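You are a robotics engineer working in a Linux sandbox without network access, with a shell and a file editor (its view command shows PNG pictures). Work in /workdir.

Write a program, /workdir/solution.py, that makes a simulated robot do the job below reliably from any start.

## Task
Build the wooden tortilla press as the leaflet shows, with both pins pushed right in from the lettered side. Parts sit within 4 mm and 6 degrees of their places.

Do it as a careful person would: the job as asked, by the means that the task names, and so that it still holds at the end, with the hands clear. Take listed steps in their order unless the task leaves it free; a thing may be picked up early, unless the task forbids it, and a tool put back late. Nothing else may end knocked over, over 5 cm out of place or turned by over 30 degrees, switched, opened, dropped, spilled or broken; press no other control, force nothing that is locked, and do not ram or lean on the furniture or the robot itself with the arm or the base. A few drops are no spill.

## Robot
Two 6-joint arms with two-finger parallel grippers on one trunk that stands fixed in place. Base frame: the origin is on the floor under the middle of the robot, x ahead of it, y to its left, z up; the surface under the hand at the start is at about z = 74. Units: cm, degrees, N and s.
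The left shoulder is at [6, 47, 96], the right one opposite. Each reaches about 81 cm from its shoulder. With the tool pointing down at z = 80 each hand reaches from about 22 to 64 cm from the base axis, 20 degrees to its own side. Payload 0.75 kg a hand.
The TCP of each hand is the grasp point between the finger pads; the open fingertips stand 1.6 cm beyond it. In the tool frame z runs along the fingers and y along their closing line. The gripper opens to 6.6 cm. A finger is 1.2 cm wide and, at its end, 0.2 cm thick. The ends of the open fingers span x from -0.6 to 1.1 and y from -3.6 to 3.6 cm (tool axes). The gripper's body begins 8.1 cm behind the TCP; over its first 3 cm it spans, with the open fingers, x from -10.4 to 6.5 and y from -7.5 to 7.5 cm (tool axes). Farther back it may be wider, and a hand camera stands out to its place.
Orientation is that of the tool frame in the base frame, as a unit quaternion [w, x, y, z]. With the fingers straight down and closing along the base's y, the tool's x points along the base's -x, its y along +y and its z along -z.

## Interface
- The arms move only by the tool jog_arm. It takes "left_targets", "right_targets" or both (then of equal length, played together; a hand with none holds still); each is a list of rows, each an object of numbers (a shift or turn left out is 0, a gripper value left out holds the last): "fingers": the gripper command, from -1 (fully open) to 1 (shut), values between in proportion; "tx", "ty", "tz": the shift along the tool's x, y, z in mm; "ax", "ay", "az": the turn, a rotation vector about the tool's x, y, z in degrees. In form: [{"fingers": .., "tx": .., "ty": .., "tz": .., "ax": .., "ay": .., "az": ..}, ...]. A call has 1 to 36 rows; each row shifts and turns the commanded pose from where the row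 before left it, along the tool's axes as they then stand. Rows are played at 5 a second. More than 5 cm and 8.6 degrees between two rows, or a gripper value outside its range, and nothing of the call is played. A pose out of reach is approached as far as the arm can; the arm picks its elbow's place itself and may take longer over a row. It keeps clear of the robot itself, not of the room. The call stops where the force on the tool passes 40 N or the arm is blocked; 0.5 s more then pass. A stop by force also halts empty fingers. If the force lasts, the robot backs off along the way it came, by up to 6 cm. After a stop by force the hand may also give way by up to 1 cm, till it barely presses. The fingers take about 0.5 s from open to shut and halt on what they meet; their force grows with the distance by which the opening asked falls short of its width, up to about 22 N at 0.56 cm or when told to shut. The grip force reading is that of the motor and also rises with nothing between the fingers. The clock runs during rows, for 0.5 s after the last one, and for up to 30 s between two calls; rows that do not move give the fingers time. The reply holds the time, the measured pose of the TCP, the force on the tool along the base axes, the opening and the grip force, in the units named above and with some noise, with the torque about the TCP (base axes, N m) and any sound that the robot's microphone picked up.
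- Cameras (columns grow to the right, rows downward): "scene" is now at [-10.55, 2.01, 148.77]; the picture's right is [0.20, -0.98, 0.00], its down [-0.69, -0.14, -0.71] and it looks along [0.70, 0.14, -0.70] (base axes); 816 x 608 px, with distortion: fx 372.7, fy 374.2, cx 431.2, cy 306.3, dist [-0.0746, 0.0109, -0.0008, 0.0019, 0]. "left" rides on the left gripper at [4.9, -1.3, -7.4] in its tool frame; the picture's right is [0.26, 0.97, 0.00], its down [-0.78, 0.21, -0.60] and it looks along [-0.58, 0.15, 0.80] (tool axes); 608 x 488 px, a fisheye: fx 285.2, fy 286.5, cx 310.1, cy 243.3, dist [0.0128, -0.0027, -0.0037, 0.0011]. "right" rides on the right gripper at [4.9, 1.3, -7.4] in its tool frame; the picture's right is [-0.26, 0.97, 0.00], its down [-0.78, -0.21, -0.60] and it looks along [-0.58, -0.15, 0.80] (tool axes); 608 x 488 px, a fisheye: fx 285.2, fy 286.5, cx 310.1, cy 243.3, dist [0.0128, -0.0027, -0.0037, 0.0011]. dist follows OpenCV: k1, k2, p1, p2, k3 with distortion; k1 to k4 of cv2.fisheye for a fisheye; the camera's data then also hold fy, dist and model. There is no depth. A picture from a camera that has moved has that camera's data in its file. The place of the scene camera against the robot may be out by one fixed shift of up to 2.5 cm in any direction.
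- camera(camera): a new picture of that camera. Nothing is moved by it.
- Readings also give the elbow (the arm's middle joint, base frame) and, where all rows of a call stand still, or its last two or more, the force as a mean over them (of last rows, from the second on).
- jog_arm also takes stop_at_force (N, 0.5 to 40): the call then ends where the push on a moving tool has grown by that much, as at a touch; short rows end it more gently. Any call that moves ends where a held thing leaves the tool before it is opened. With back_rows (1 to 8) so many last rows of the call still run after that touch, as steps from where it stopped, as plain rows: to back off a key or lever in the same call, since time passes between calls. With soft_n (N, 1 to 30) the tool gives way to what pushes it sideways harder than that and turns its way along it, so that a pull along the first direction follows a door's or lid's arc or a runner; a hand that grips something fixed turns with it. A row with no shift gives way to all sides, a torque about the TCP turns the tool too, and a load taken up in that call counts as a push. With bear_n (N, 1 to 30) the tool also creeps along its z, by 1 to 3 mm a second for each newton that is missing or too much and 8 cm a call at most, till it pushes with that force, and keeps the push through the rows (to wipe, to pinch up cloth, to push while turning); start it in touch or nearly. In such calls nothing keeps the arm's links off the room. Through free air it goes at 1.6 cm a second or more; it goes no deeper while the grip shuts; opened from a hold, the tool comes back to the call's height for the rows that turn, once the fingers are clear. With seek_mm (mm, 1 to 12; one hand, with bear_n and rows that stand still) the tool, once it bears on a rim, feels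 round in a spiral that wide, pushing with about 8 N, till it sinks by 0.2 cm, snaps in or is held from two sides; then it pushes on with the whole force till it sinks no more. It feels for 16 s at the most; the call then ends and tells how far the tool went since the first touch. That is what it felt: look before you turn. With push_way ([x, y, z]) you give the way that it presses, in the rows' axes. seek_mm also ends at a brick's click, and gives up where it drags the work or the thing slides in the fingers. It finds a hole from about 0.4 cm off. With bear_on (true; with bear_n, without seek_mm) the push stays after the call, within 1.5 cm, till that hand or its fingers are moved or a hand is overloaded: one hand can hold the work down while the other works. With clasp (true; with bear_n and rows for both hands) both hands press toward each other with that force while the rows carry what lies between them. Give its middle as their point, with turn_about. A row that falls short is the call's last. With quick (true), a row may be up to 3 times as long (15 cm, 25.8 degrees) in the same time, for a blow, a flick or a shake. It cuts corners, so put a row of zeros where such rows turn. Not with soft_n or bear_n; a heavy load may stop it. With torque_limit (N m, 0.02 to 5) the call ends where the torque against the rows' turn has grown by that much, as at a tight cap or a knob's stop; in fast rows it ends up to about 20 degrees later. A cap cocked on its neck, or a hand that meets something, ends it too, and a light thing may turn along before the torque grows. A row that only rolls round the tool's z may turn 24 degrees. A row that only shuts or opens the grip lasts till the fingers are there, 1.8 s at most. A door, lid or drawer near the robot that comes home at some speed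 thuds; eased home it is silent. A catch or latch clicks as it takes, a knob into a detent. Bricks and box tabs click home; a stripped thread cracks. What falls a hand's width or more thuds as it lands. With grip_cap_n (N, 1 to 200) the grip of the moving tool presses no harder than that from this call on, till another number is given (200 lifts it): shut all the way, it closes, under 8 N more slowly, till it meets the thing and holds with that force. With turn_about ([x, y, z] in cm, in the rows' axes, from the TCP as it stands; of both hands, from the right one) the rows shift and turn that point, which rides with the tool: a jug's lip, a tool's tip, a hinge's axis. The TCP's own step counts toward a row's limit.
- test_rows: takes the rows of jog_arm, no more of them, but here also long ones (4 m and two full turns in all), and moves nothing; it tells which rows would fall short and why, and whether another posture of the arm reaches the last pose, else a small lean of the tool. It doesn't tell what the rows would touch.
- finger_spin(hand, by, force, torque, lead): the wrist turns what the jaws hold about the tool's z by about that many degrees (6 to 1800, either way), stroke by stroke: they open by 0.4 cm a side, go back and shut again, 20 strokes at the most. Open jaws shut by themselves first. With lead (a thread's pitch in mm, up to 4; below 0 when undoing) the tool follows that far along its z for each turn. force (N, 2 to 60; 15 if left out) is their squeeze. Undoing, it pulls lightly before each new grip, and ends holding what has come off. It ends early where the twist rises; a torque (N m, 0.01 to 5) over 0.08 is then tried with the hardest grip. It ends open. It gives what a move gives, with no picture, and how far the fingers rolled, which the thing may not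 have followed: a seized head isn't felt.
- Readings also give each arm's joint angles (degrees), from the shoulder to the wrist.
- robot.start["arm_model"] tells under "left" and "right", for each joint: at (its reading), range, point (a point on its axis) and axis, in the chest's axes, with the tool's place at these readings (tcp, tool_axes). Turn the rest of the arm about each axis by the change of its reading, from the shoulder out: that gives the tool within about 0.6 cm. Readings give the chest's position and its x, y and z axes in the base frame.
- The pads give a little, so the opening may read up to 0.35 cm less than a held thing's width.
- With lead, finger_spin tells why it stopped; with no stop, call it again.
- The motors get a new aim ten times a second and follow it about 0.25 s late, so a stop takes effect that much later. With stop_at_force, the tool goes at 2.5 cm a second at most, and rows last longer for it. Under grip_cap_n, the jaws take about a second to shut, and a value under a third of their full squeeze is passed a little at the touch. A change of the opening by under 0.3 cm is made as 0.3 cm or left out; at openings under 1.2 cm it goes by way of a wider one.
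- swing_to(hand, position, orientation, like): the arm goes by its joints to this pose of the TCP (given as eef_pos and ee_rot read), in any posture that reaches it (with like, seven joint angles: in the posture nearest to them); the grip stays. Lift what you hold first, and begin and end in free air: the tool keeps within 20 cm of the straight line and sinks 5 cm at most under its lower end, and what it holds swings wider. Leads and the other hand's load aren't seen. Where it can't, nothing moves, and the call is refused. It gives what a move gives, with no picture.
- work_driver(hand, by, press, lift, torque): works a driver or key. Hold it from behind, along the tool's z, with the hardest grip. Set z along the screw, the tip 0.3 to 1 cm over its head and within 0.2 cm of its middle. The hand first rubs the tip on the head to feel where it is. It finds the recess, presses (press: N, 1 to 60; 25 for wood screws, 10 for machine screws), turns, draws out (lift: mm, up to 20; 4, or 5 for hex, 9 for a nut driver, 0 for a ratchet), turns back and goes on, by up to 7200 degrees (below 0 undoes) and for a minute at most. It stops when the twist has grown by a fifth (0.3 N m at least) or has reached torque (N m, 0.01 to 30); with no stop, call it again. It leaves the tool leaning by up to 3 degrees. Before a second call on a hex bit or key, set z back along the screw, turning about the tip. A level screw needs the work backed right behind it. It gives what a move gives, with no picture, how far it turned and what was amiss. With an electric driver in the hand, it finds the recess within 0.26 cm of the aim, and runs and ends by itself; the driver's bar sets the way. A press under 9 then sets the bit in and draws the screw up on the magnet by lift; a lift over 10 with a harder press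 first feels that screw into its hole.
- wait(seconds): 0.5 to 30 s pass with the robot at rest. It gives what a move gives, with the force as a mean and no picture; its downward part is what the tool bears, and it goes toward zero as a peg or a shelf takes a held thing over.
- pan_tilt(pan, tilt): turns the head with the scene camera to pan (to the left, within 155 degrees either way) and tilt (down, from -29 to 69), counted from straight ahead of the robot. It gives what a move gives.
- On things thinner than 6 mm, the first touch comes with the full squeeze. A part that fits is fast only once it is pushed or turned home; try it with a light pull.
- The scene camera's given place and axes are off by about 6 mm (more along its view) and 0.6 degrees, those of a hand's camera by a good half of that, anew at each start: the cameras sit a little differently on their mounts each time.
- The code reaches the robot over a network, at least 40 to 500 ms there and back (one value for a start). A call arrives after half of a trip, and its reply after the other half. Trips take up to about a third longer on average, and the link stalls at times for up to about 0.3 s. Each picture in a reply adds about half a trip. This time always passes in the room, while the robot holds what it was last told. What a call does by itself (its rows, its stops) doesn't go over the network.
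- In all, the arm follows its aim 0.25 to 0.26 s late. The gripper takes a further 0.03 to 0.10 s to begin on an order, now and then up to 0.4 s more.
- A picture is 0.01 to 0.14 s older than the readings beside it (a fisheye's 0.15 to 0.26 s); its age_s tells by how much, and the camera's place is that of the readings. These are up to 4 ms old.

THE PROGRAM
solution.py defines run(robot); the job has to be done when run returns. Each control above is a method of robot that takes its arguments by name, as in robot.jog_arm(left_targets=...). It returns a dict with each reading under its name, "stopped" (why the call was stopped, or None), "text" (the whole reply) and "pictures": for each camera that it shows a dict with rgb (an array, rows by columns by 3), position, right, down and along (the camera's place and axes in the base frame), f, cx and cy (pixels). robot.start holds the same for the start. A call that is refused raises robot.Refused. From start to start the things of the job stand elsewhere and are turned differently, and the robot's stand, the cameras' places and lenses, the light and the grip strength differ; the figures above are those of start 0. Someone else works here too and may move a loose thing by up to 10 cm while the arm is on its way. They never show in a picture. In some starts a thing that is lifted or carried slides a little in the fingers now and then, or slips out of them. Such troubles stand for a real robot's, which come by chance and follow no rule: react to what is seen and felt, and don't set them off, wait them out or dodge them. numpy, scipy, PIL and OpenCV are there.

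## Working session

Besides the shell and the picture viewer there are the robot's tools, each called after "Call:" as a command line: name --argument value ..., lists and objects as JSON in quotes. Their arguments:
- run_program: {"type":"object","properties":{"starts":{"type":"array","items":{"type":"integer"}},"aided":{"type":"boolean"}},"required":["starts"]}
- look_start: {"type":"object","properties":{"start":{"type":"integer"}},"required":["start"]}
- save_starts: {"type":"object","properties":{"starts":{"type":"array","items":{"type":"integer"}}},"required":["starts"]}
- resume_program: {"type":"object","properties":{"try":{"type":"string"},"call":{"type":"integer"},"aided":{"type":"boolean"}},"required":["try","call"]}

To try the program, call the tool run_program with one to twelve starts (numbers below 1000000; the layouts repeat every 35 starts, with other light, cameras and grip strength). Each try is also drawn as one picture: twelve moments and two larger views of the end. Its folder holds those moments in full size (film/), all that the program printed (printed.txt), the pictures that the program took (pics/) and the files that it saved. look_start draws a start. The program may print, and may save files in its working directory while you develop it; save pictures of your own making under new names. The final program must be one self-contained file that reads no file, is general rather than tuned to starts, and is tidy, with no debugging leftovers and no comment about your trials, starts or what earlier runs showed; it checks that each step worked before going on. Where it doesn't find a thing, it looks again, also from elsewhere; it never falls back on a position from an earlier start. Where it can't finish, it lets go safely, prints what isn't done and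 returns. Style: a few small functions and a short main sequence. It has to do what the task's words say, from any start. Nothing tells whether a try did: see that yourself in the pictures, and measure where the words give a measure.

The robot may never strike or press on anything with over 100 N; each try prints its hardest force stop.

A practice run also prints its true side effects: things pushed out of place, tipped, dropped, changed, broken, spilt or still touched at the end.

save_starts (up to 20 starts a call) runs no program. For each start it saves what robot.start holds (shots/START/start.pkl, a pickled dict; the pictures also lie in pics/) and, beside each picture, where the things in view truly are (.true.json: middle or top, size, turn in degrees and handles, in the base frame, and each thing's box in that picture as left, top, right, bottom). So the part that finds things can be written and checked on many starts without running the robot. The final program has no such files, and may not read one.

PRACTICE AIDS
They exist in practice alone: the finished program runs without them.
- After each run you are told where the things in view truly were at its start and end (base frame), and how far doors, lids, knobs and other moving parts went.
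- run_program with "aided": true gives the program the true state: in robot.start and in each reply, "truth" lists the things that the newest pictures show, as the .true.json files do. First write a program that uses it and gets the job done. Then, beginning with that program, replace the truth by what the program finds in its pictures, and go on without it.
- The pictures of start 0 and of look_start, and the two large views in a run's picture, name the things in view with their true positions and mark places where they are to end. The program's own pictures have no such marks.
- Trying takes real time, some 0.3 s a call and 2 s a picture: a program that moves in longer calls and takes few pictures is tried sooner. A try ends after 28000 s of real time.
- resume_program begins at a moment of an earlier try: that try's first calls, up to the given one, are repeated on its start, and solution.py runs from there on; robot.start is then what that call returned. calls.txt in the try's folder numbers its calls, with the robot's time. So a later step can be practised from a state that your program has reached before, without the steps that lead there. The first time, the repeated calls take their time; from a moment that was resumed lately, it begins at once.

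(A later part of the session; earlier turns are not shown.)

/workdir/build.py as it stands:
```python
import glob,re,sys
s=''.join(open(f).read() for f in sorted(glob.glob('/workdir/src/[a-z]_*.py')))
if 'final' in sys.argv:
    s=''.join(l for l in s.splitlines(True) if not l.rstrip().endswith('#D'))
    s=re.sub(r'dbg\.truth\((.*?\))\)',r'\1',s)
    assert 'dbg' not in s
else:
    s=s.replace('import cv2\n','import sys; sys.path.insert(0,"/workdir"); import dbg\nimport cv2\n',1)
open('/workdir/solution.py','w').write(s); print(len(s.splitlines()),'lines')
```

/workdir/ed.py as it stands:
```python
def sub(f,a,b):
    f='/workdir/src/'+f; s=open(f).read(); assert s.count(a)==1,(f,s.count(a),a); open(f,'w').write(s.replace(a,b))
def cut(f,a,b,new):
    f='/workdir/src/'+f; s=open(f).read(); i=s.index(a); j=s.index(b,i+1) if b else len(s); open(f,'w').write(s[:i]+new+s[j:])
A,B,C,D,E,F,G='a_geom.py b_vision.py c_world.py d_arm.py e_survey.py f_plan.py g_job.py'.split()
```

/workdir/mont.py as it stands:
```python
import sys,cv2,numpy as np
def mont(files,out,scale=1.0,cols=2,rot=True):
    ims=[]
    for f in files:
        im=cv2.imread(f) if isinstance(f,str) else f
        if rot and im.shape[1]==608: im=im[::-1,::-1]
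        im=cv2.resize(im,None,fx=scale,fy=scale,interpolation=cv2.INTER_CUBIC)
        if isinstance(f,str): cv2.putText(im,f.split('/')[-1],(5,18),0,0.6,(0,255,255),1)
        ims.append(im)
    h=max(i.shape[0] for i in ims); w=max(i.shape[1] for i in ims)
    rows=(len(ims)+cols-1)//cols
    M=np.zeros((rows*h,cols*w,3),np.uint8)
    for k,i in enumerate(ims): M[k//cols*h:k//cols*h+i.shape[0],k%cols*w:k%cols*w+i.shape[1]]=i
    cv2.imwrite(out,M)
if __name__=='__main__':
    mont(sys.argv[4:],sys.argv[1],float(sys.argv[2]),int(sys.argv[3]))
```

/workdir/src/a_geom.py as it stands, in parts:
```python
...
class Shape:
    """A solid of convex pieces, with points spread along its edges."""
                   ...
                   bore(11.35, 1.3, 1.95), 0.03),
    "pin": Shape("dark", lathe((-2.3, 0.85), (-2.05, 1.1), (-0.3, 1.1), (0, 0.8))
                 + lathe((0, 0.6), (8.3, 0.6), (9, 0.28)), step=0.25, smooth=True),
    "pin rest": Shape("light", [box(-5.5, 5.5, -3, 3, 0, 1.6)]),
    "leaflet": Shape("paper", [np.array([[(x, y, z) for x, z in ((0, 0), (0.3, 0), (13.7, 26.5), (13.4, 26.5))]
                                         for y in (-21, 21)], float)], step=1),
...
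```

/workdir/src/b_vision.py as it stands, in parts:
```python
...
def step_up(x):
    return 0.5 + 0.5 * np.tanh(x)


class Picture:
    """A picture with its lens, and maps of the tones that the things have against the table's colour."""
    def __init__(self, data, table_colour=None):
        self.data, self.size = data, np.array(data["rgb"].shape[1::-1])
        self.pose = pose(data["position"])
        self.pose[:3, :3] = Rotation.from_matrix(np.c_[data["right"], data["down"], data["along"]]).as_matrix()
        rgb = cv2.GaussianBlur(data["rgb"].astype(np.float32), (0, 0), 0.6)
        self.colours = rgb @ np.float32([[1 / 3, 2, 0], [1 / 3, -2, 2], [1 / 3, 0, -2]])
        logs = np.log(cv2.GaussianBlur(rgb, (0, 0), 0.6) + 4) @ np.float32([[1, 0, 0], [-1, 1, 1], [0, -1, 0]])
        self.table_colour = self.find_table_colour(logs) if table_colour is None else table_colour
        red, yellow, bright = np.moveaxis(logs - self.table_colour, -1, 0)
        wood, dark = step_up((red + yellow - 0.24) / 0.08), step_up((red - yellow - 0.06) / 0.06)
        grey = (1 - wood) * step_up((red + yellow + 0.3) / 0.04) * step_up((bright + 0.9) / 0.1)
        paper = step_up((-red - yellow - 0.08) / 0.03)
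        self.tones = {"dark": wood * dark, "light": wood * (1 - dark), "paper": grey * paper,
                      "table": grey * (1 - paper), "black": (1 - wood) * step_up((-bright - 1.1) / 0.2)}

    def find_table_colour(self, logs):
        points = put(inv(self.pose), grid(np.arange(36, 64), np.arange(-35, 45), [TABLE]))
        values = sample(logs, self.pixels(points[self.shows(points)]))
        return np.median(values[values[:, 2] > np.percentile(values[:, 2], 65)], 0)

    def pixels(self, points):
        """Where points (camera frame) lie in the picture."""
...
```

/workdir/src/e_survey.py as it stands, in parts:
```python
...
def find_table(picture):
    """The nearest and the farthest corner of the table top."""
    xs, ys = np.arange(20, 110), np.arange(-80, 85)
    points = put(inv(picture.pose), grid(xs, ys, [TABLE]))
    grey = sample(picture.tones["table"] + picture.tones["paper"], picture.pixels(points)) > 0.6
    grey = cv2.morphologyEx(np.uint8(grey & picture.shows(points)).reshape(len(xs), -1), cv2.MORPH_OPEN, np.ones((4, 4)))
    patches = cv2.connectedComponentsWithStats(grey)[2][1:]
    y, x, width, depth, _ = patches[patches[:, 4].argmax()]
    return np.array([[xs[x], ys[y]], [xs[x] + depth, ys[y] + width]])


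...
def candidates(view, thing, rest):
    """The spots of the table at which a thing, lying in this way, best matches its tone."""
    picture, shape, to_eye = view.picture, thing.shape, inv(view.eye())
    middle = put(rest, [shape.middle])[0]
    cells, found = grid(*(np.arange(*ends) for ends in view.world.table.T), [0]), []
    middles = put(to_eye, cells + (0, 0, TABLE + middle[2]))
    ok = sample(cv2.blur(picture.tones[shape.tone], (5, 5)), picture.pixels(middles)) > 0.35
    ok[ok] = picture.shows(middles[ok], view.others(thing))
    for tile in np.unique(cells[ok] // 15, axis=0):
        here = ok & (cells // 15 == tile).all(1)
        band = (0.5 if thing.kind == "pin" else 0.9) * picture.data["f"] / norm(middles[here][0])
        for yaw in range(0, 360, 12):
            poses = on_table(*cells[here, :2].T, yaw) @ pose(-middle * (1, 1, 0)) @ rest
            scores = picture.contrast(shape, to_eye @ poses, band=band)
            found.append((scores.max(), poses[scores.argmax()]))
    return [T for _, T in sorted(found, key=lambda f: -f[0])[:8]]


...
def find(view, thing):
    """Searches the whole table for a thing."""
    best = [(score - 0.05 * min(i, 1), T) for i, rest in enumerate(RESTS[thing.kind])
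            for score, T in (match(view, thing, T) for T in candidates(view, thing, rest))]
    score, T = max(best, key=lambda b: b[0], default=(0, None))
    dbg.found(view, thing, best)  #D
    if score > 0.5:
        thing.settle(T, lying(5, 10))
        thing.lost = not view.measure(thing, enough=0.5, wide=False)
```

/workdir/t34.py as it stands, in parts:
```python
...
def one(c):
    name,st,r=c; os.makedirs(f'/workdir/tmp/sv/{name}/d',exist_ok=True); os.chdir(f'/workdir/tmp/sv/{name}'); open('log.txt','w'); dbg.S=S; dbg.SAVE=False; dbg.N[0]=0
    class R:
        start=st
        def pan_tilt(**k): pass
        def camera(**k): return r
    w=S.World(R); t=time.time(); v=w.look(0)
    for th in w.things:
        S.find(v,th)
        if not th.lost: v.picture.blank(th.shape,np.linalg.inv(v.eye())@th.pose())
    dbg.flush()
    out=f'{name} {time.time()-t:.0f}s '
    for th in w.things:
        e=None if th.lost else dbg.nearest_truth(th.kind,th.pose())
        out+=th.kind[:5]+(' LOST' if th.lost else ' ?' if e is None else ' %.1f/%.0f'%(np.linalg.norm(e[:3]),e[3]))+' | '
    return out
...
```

View /workdir/tmp/v.jpg

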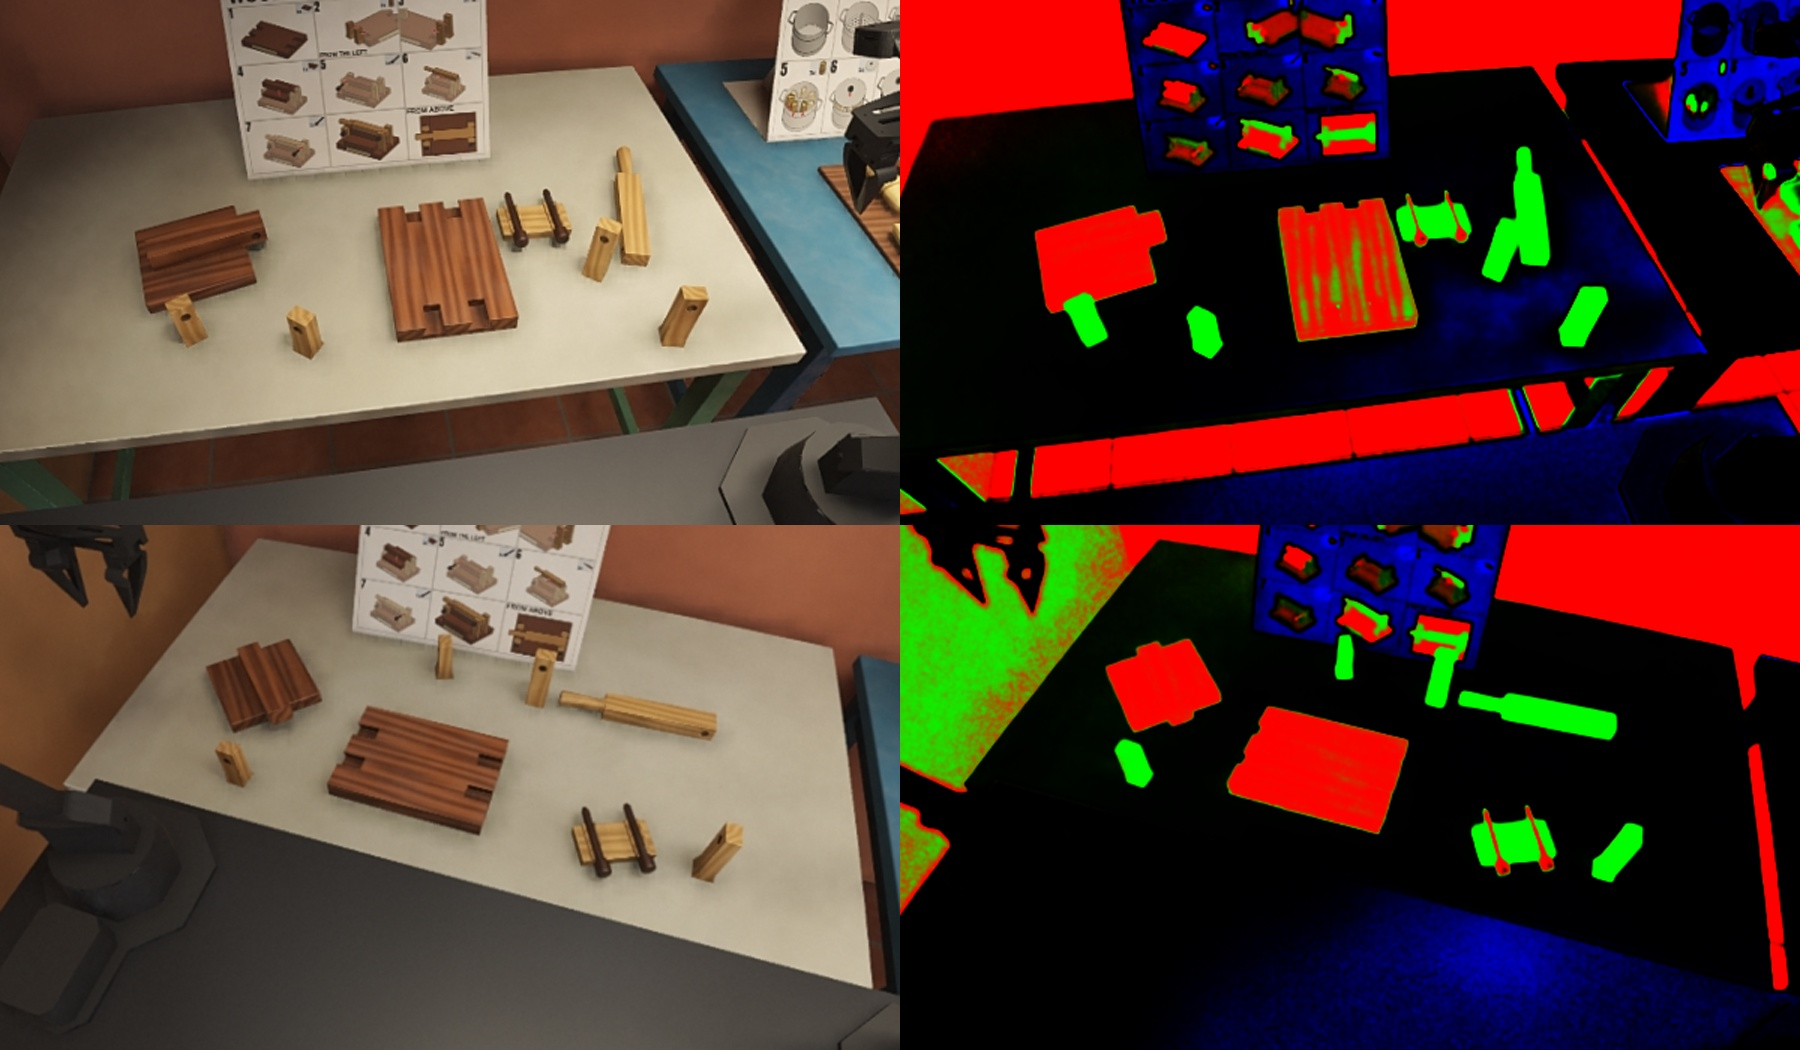

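```bash
cd /workdir; python3 - <<'E'
from ed import *
sub(E,'view.world.table.T)','view.world.table.T + [(2, 0), (4, -4)])')
cut(B,'''        paper = step_up(''','''
    def find_table_colour''','''        paper, black = step_up((-red - yellow - 0.08) / 0.03), step_up((-bright - 1.1) / 0.2)
        self.tones = {"dark": wood * dark, "light": wood * (1 - dark), "grey": grey * (0.7 + 0.3 * paper),
                      "darkest": np.maximum(black, 0.5 * wood * dark), "black": (1 - wood) * black}
''')
sub(E,'picture.tones["table"] + picture.tones["paper"], picture.pixels(points)) > 0.6','picture.tones["grey"], picture.pixels(points)) > 0.45')
sub(A,'Shape("paper"','Shape("grey"'); sub(A,'"pin": Shape("dark"','"pin": Shape("darkest"')
E
python3 build.py; python3 - <<'E'
import cv2,pickle,numpy as np,solution as S
from mont import mont
ims=[]
for s,k in((41,'scene'),(39,'scene'),(40,'scene'),(45,'scene')):
    r=pickle.load(open(f'runs/017_start{s}/scene.pkl','rb'))[k]; p=S.Picture(r['pictures']['scene'])
    rgb=cv2.GaussianBlur(p.data['rgb'].astype(np.float32),(0,0),0.85); b=np.log(rgb[...,1]+4)-p.table_colour[2]
    t=[t for t in r['truth'] if t['name']=='wooden pin'][0]['box']; x,y=(t[0]+t[2])//2,(t[1]+t[3])//2
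    c=np.s_[y-40:y+40,x-60:x+90]
    ims+=[np.ascontiguousarray(p.data['rgb'][c][...,::-1]),cv2.applyColorMap(np.uint8(np.clip(-b[c]/2.5,0,1)*255),cv2.COLORMAP_JET),np.uint8(255*np.dstack([p.tones['darkest'][c]]*3))]
mont(ims,'tmp/v.jpg',3,3,False)
E
```

```text
1371 linesTraceback (most recent call last):
  File "<stdin>", line 7, in <module>
KeyError: 'box'
```

View /workdir/tmp/v.jpg

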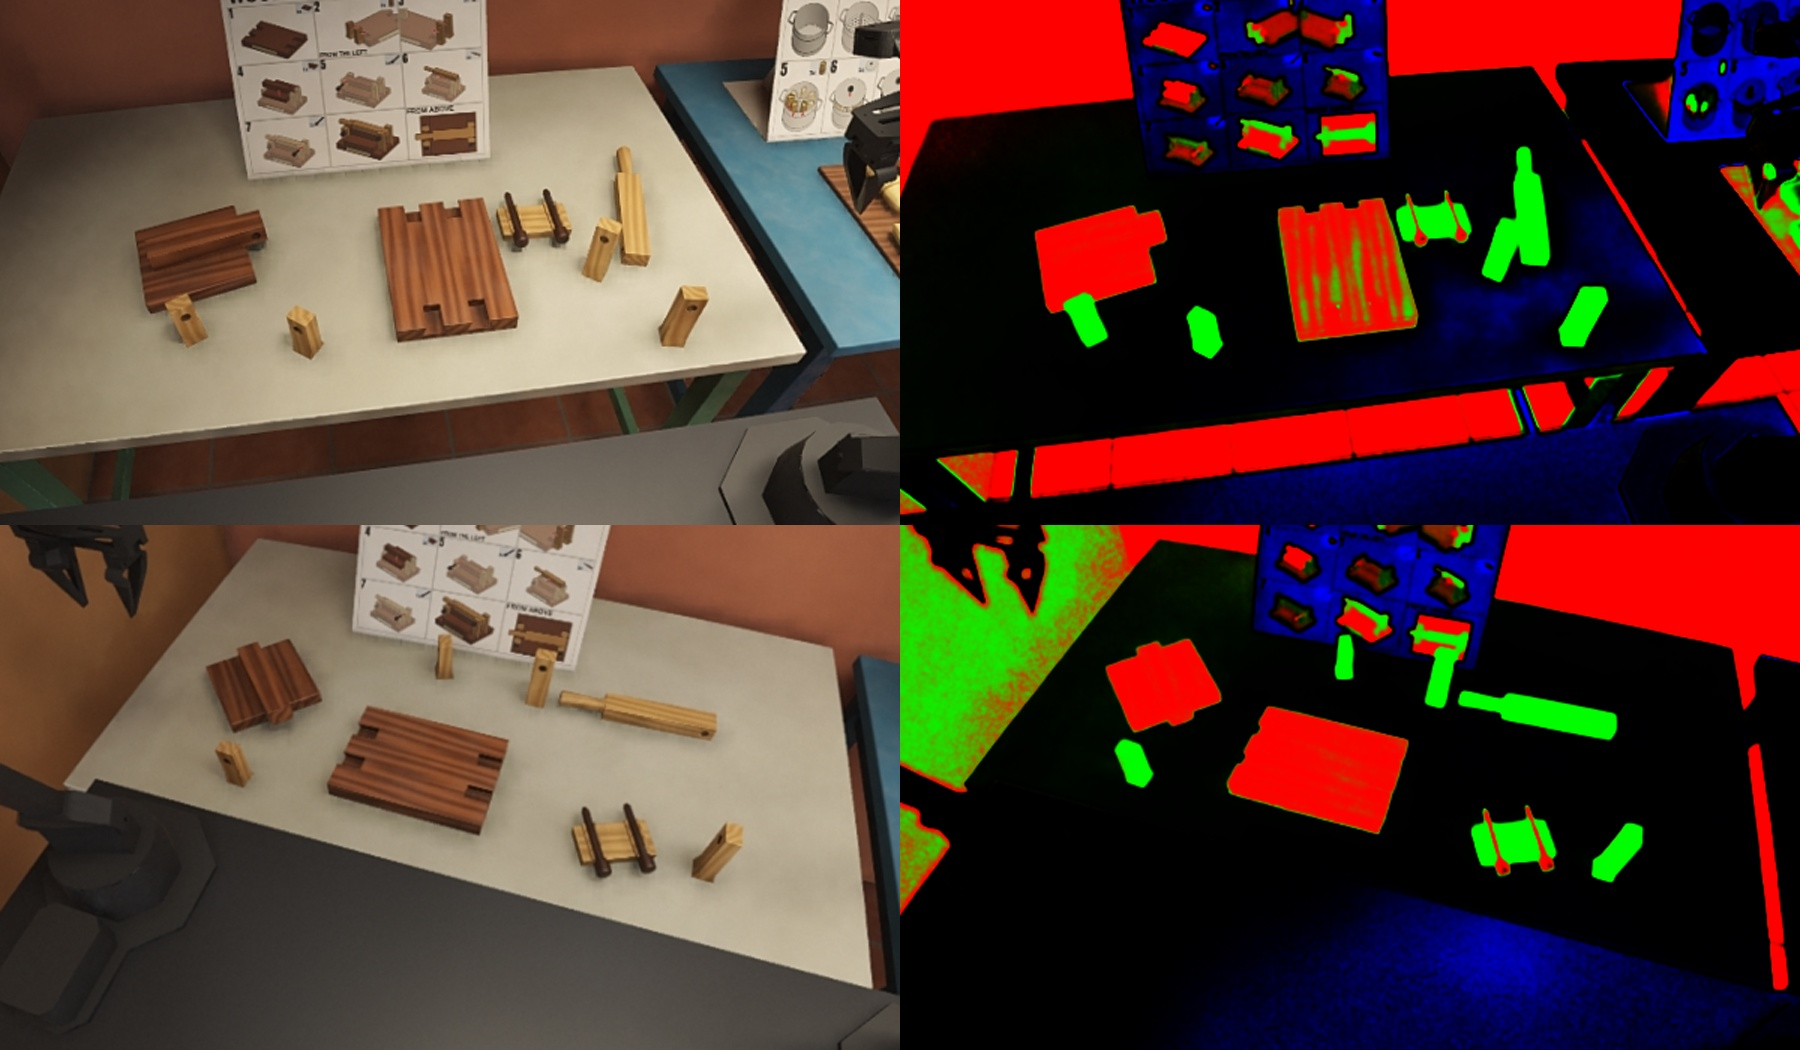

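```bash
cd /workdir; python3 - <<'E'
from ed import *
cut(B,'''        self.tones = {''','''
    def find_table_colour''','''        self.tones = {"dark": wood * np.maximum(dark, black), "light": wood * (1 - dark),
                      "grey": grey * (0.7 + 0.3 * paper), "black": (1 - wood) * black}
''')
sub(A,'Shape("darkest"','Shape("dark"')
sub(E,'if score > 0.5:','if score > 0.35:')
sub(E,'enough=0.5, wide','enough=0.3, wide')
E
python3 build.py; sed -i 's/    out=f.{name} {time.time()-t:.0f}s .$/    out=f"{name} {time.time()-t:.0f}s "; sc=[l.split("next") for l in open("log.txt") if " find " in l]; sc=iter([(a.split()[-1]+">"+b.split()[0]) if 1 else 0 for a,b in [x if len(x)==2 else ("0","0") for x in sc]])/; s/        out+=th.kind\[:5\]+(/        out+=th.kind[:2]+" "+next(sc).replace("0.","")+(/' t34.py; export OMP_NUM_THREADS=1 OPENBLAS_NUM_THREADS=1; time python3 t34.py
```

```text
1371 lines
35a 7s ba 77>41 2.5/1 | le 66>46 ? | pi 83>40 ? | pl 91>76 2.4/1 | le 92>58 2.5/-0 | ta 95>91 2.2/2 | sh 93>90 2.3/0 | pi 93>88 2.3/0 | ta 91>65 2.3/-1 | sh 90>78 2.3/2 | pi 89>52 2.4/0 | 
35b 10s ba 80>49 2.6/1 | le 68>59 ? | pi 84>28 ? | pl 93>78 2.7/1 | le 93>46 2.6/-0 | ta 95>71 2.4/-3 | sh 90>80 2.6/2 | pi 92>90 2.5/0 | ta 90>71 2.4/-1 | sh 94>62 2.5/-0 | pi 90>61 2.5/0 | 
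36a 7s ba 87>42 1.7/0 | le 75>46 ? | pi 85>59 1.9/-0 | pl 87>65 1.3/1 | le 95>70 1.8/1 | ta 95>78 1.8/0 | sh 94>83 1.6/1 | pi 89>88 1.8/-1 | ta 85>65 1.8/-0 | sh 93>76 1.5/-1 | pi 88>57 1.8/-1 | 
36b 7s ba 87>40 1.8/0 | le 73>55 ? | pi 86>57 2.0/-1 | pl 88>65 1.5/0 | le 96>70 2.0/1 | ta 94>76 1.9/-0 | sh 93>82 1.8/1 | pi 84>81 2.0/-1 | ta 77>64 1.9/0 | sh 92>76 1.7/0 | pi 81>52 2.1/-1 | 
37a 7s ba 85>36 1.7/-0 | le 54>45 ? | pi 83>51 1.7/-1 | pl 93>69 1.7/-1 | le 95>72 2.0/-1 | ta 96>96 1.8/1 | sh 96>80 1.6/-1 | pi 94>63 1.8/-0 | ta 96>78 1.7/1 | sh 94>80 1.6/-0 | pi 93>62 1.8/-0 | 
37b 7s ba 85>41 1.6/-0 | le 57>41 ? | pi 82>54 1.7/-1 | pl 93>68 1.6/-1 | le 95>62 1.9/-1 | ta 96>95 1.8/1 | sh 96>76 1.5/0 | pi 94>58 1.7/0 | ta 96>78 1.7/1 | sh 93>00 1.5/-0 | pi 92>58 1.7/0 | 
38a 6s ba 83>31 1.7/-0 | le 72>54 ? | pi 82>66 1.5/-0 | pl 90>68 2.2/-1 | le 94>70 1.6/-1 | ta 94>81 1.5/-2 | sh 82>81 2.1/0 | pi 89>70 1.4/-1 | ta 90>79 1.8/-3 | sh 92>69 2.1/-2 | pi 89>58 1.5/-1 | 
38b 6s ba 82>31 1.7/-0 | le 73>55 ? | pi 81>66 1.5/-0 | pl 91>69 2.2/-1 | le 95>71 1.6/-1 | ta 94>82 1.5/-2 | sh 82>80 2.1/-0 | pi 88>56 1.5/-1 | ta 89>79 1.8/-3 | sh 92>72 2.0/-2 | pi 75>58 1.5/-1 | 
39a 6s ba 94>34 1.9/0 | le 63>45 ? | pi 86>59 ? | pl 91>73 1.8/0 | le 93>71 1.8/-0 | ta 95>80 2.0/-1 | sh 93>92 1.6/0 | pi 90>55 2.1/0 | ta 93>80 1.8/0 | sh 92>67 2.0/-1 | pi 89>55 2.0/0 | 
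39b 6s ba 94>33 2.2/0 | le 63>44 ? | pi 86>47 ? | pl 92>76 2.1/0 | le 94>71 2.1/-0 | ta 94>78 2.1/1 | sh 92>85 2.2/-0 | pi 87>52 2.3/1 | ta 94>77 2.2/-1 | sh 92>85 2.0/1 | pi 89>52 2.3/0 | 
40a 7s ba 88>00 1.2/1 | le 61>57 ? | pi 84>60 ? | pl 91>69 1.1/0 | le 95>71 1.2/0 | ta 96>95 1.4/0 | sh 95>95 1.3/-1 | pi 90>52 1.2/0 | ta 96>85 1.3/0 | sh 95>00 1.2/1 | pi 93>52 1.3/0 | 
40b 6s ba 89>00 1.3/1 | le 64>55 ? | pi 84>49 ? | pl 91>68 1.1/0 | le 95>71 1.2/0 | ta 95>95 1.4/1 | sh 95>95 1.2/0 | pi 89>58 1.3/0 | ta 95>49 1.5/0 | sh 95>00 1.3/0 | pi 87>58 1.3/0 | 
41a 6s ba 81>30 2.4/0 | le 64>47 ? | pi 86>43 ? | pl 86>62 2.1/-0 | le 90>67 2.6/-1 | ta 95>80 2.4/0 | sh 95>78 2.2/-1 | pi 87>58 2.4/-0 | ta 93>79 2.5/4 | sh 92>77 2.0/-1 | pi 57>51 38.0/97 | 
41b 6s ba 82>30 2.3/0 | le 63>43 ? | pi 87>53 ? | pl 86>61 2.1/-0 | le 89>67 2.5/-1 | ta 95>81 2.4/-0 | sh 94>77 2.1/-2 | pi 86>53 2.4/-0 | ta 91>81 2.4/3 | sh 93>77 2.0/-0 | pi 53>52 38.1/96 | 
42a 7s ba 92>43 1.5/0 | le 69>49 ? | pi 84>52 1.6/-1 | pl 92>68 1.3/-1 | le 95>71 1.6/-0 | ta 86>71 1.7/1 | sh 94>73 1.4/1 | pi 92>91 1.5/-1 | ta 84>80 1.9/-61 | sh 91>56 1.4/-1 | pi 91>76 1.5/-1 | 
42b 7s ba 93>35 1.3/0 | le 69>54 ? | pi 80>51 1.4/-1 | pl 92>68 1.2/-1 | le 94>72 1.4/-0 | ta 87>70 1.5/2 | sh 93>91 1.2/1 | pi 82>71 1.4/-0 | ta 79>79 1.7/-61 | sh 91>60 1.3/-1 | pi 62>57 0.9/162 | 
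43a 6s ba 90>33 2.0/-0 | le 70>54 ? | pi 86>60 ? | pl 92>67 2.2/-0 | le 95>71 2.0/0 | ta 96>85 1.9/3 | sh 95>93 2.0/2 | pi 91>72 1.8/0 | ta 94>85 1.8/-0 | sh 93>76 2.1/-0 | pi 87>55 1.9/-0 | 
43b 6s ba 89>47 1.9/-0 | le 68>56 ? | pi 87>66 ? | pl 92>68 2.1/-0 | le 95>71 1.8/0 | ta 95>85 1.8/4 | sh 96>78 1.9/1 | pi 92>58 1.8/-0 | ta 94>85 1.7/1 | sh 93>75 2.0/-1 | pi 87>58 1.8/-0 | 
44a 8s ba 82>34 1.5/0 | le 62>48 ? | pi 84>46 ? | pl 90>70 1.6/0 | le 93>69 1.5/1 | ta 93>64 1.4/2 | sh 93>79 1.7/-1 | pi 92>55 1.4/0 | ta 82>62 1.4/-0 | sh 92>77 1.6/-1 | pi 91>53 1.5/0 | 
44b 7s ba 81>39 1.2/1 | le 63>46 ? | pi 84>46 ? | pl 89>66 1.0/-0 | le 92>70 1.2/0 | ta 94>62 1.1/1 | sh 92>79 1.3/-1 | pi 91>52 1.2/0 | ta 64>59 1.1/-62 | sh 93>77 1.1/-0 | pi 87>51 1.2/0 | 
45a 6s ba 93>00 2.0/-0 | le 74>54 ? | pi 82>61 2.3/1 | pl 91>77 2.0/0 | le 89>66 2.2/1 | ta 91>82 2.2/-0 | sh 94>81 2.1/-1 | pi 84>81 2.2/0 | ta 83>77 2.0/-61 | sh 88>76 2.0/-0 | pi 81>62 2.2/0 | 
45b 6s ba 93>39 2.5/-0 | le 74>57 ? | pi 82>58 2.6/0 | pl 92>79 2.6/-0 | le 89>65 2.6/1 | ta 90>80 2.5/0 | sh 93>90 2.5/-0 | pi 90>89 2.6/0 | ta 80>74 2.3/69 | sh 90>77 2.4/1 | pi 89>63 2.6/0 | 
46a 6s ba 91>42 1.2/0 | le 57>44 ? | pi 84>59 ? | pl 93>72 1.1/-0 | le 91>65 1.1/0 | ta 96>74 1.3/-1 | sh 93>77 1.2/-0 | pi 91>59 1.4/-0 | ta 85>58 1.3/0 | sh 84>67 1.2/5 | pi 89>60 1.4/0 | 
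46b 6s ba 91>41 1.3/0 | le 56>44 ? | pi 83>57 ? | pl 93>71 1.2/-0 | le 91>68 1.2/1 | ta 96>78 1.4/-1 | sh 93>77 1.2/-1 | pi 91>56 1.5/-0 | ta 88>59 1.4/-0 | sh 84>68 1.3/5 | pi 91>56 1.5/0 | 
1c 7s ba 87>29 2.1/1 | le 69>51 ? | pi 84>57 2.2/-0 | pl 87>64 2.1/1 | le 95>70 1.9/1 | ta 93>78 2.5/1 | sh 92>80 2.1/2 | pi 89>52 2.3/-0 | ta 75>62 2.2/0 | sh 91>74 2.2/0 | pi 61>52 75.7/-91 | 
12c 8s ba 81>39 1.5/0 | le 57>43 ? | pi 78>77 ? | pl 89>68 1.6/1 | le 95>70 0.9/1 | ta 96>76 1.1/1 | sh 93>81 1.3/0 | pi 92>73 1.2/0 | ta 84>67 1.3/-0 | sh 82>59 1.7/6 | pi 72>60 1.6/-175 | 
13c 6s ba 91>44 1.4/-1 | le 69>46 ? | pi 84>45 1.1/-1 | pl 91>73 1.7/-1 | le 81>71 0.6/-0 | ta 95>77 1.2/-0 | sh 93>92 1.5/0 | pi 91>71 1.1/-1 | ta 69>66 6.0/52 | sh 92>77 1.6/-1 | pi 94>55 1.2/-1 | 
16c 7s ba 85>38 2.1/0 | le 64>46 ? | pi 84>72 ? | pl 89>75 2.4/0 | le 94>69 2.0/1 | ta 96>87 2.1/2 | sh 93>91 2.3/-0 | pi 87>64 1.8/0 | ta 94>87 2.0/1 | sh 91>76 2.1/4 | pi 86>57 1.9/0 | 
17c 9s ba 80>38 2.0/1 | le 50>45 ? | pi 81>62 2.3/2 | pl 90>72 2.3/1 | le 95>57 2.0/2 | ta 96>78 2.0/1 | sh 91>87 2.3/1 | pi 92>61 2.4/1 | ta 95>76 2.3/1 | sh 87>66 2.3/-0 | pi 93>62 2.4/1 | 
2c 6s ba 87>34 1.9/-0 | le 65>49 ? | pi 84>63 1.8/-1 | pl 94>69 2.3/-1 | le 96>69 2.0/-1 | ta 94>83 1.7/1 | sh 96>81 1.8/-2 | pi 91>59 1.8/-0 | ta 95>83 1.8/2 | sh 93>81 2.1/-1 | pi 92>60 1.8/-0 | 
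20c 7s ba 90>44 1.7/0 | le 68>39 ? | pi 87>00 ? | pl 92>75 1.7/-0 | le 93>63 1.3/-0 | ta 95>84 1.5/-2 | sh 93>90 1.7/-0 | pi 92>77 1.5/-0 | ta 94>84 1.6/-1 | sh 90>56 1.7/-1 | pi 77>61 1.5/-0 | 
29c 7s ba 82>45 2.2/1 | le 60>43 ? | pi 85>36 2.6/-0 | pl 92>79 1.9/0 | le 93>00 2.5/0 | ta 93>58 2.6/2 | sh 95>58 2.1/1 | pi 91>56 2.6/1 | ta 95>62 2.3/-1 | sh 91>54 2.0/1 | pi 85>63 2.6/1 | 
3c 7s ba 83>36 2.7/1 | le 64>57 ? | pi 81>65 2.9/0 | pl 91>70 2.7/-0 | le 94>70 3.0/-0 | ta 95>79 2.9/-1 | sh 85>83 2.8/0 | pi 87>84 2.9/0 | ta 88>77 2.8/-2 | sh 92>66 2.8/-1 | pi 85>59 2.9/0 | 
5c 8s ba 84>00 1.4/1 | le 62>46 ? | pi 87>46 ? | pl 85>64 1.7/1 | le 93>70 1.3/1 | ta 97>86 1.4/-0 | sh 95>82 1.6/0 | pi 89>53 1.2/-0 | ta 95>86 1.2/1 | sh 94>00 1.6/0 | pi 90>53 1.1/0 | 
7c 7s ba 94>48 1.6/1 | le 60>54 ? | pi 84>58 1.4/0 | pl 93>69 1.8/-0 | le 95>71 1.2/0 | ta 88>70 1.4/3 | sh 95>73 1.7/2 | pi 92>91 1.4/0 | ta 83>79 1.1/-60 | sh 92>57 1.8/-0 | pi 91>62 1.4/0 | 
9c 7s ba 80>36 1.9/-0 | le 60>44 ? | pi 84>47 ? | pl 91>68 1.7/-1 | le 93>71 2.1/-0 | ta 93>71 2.1/1 | sh 94>79 1.7/-1 | pi 91>91 1.8/-1 | ta 84>60 1.8/-1 | sh 94>78 1.8/-2 | pi 91>53 1.9/-0 | 
real	2m6.192s
user	4m4.928s
sys	0m0.827s
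```

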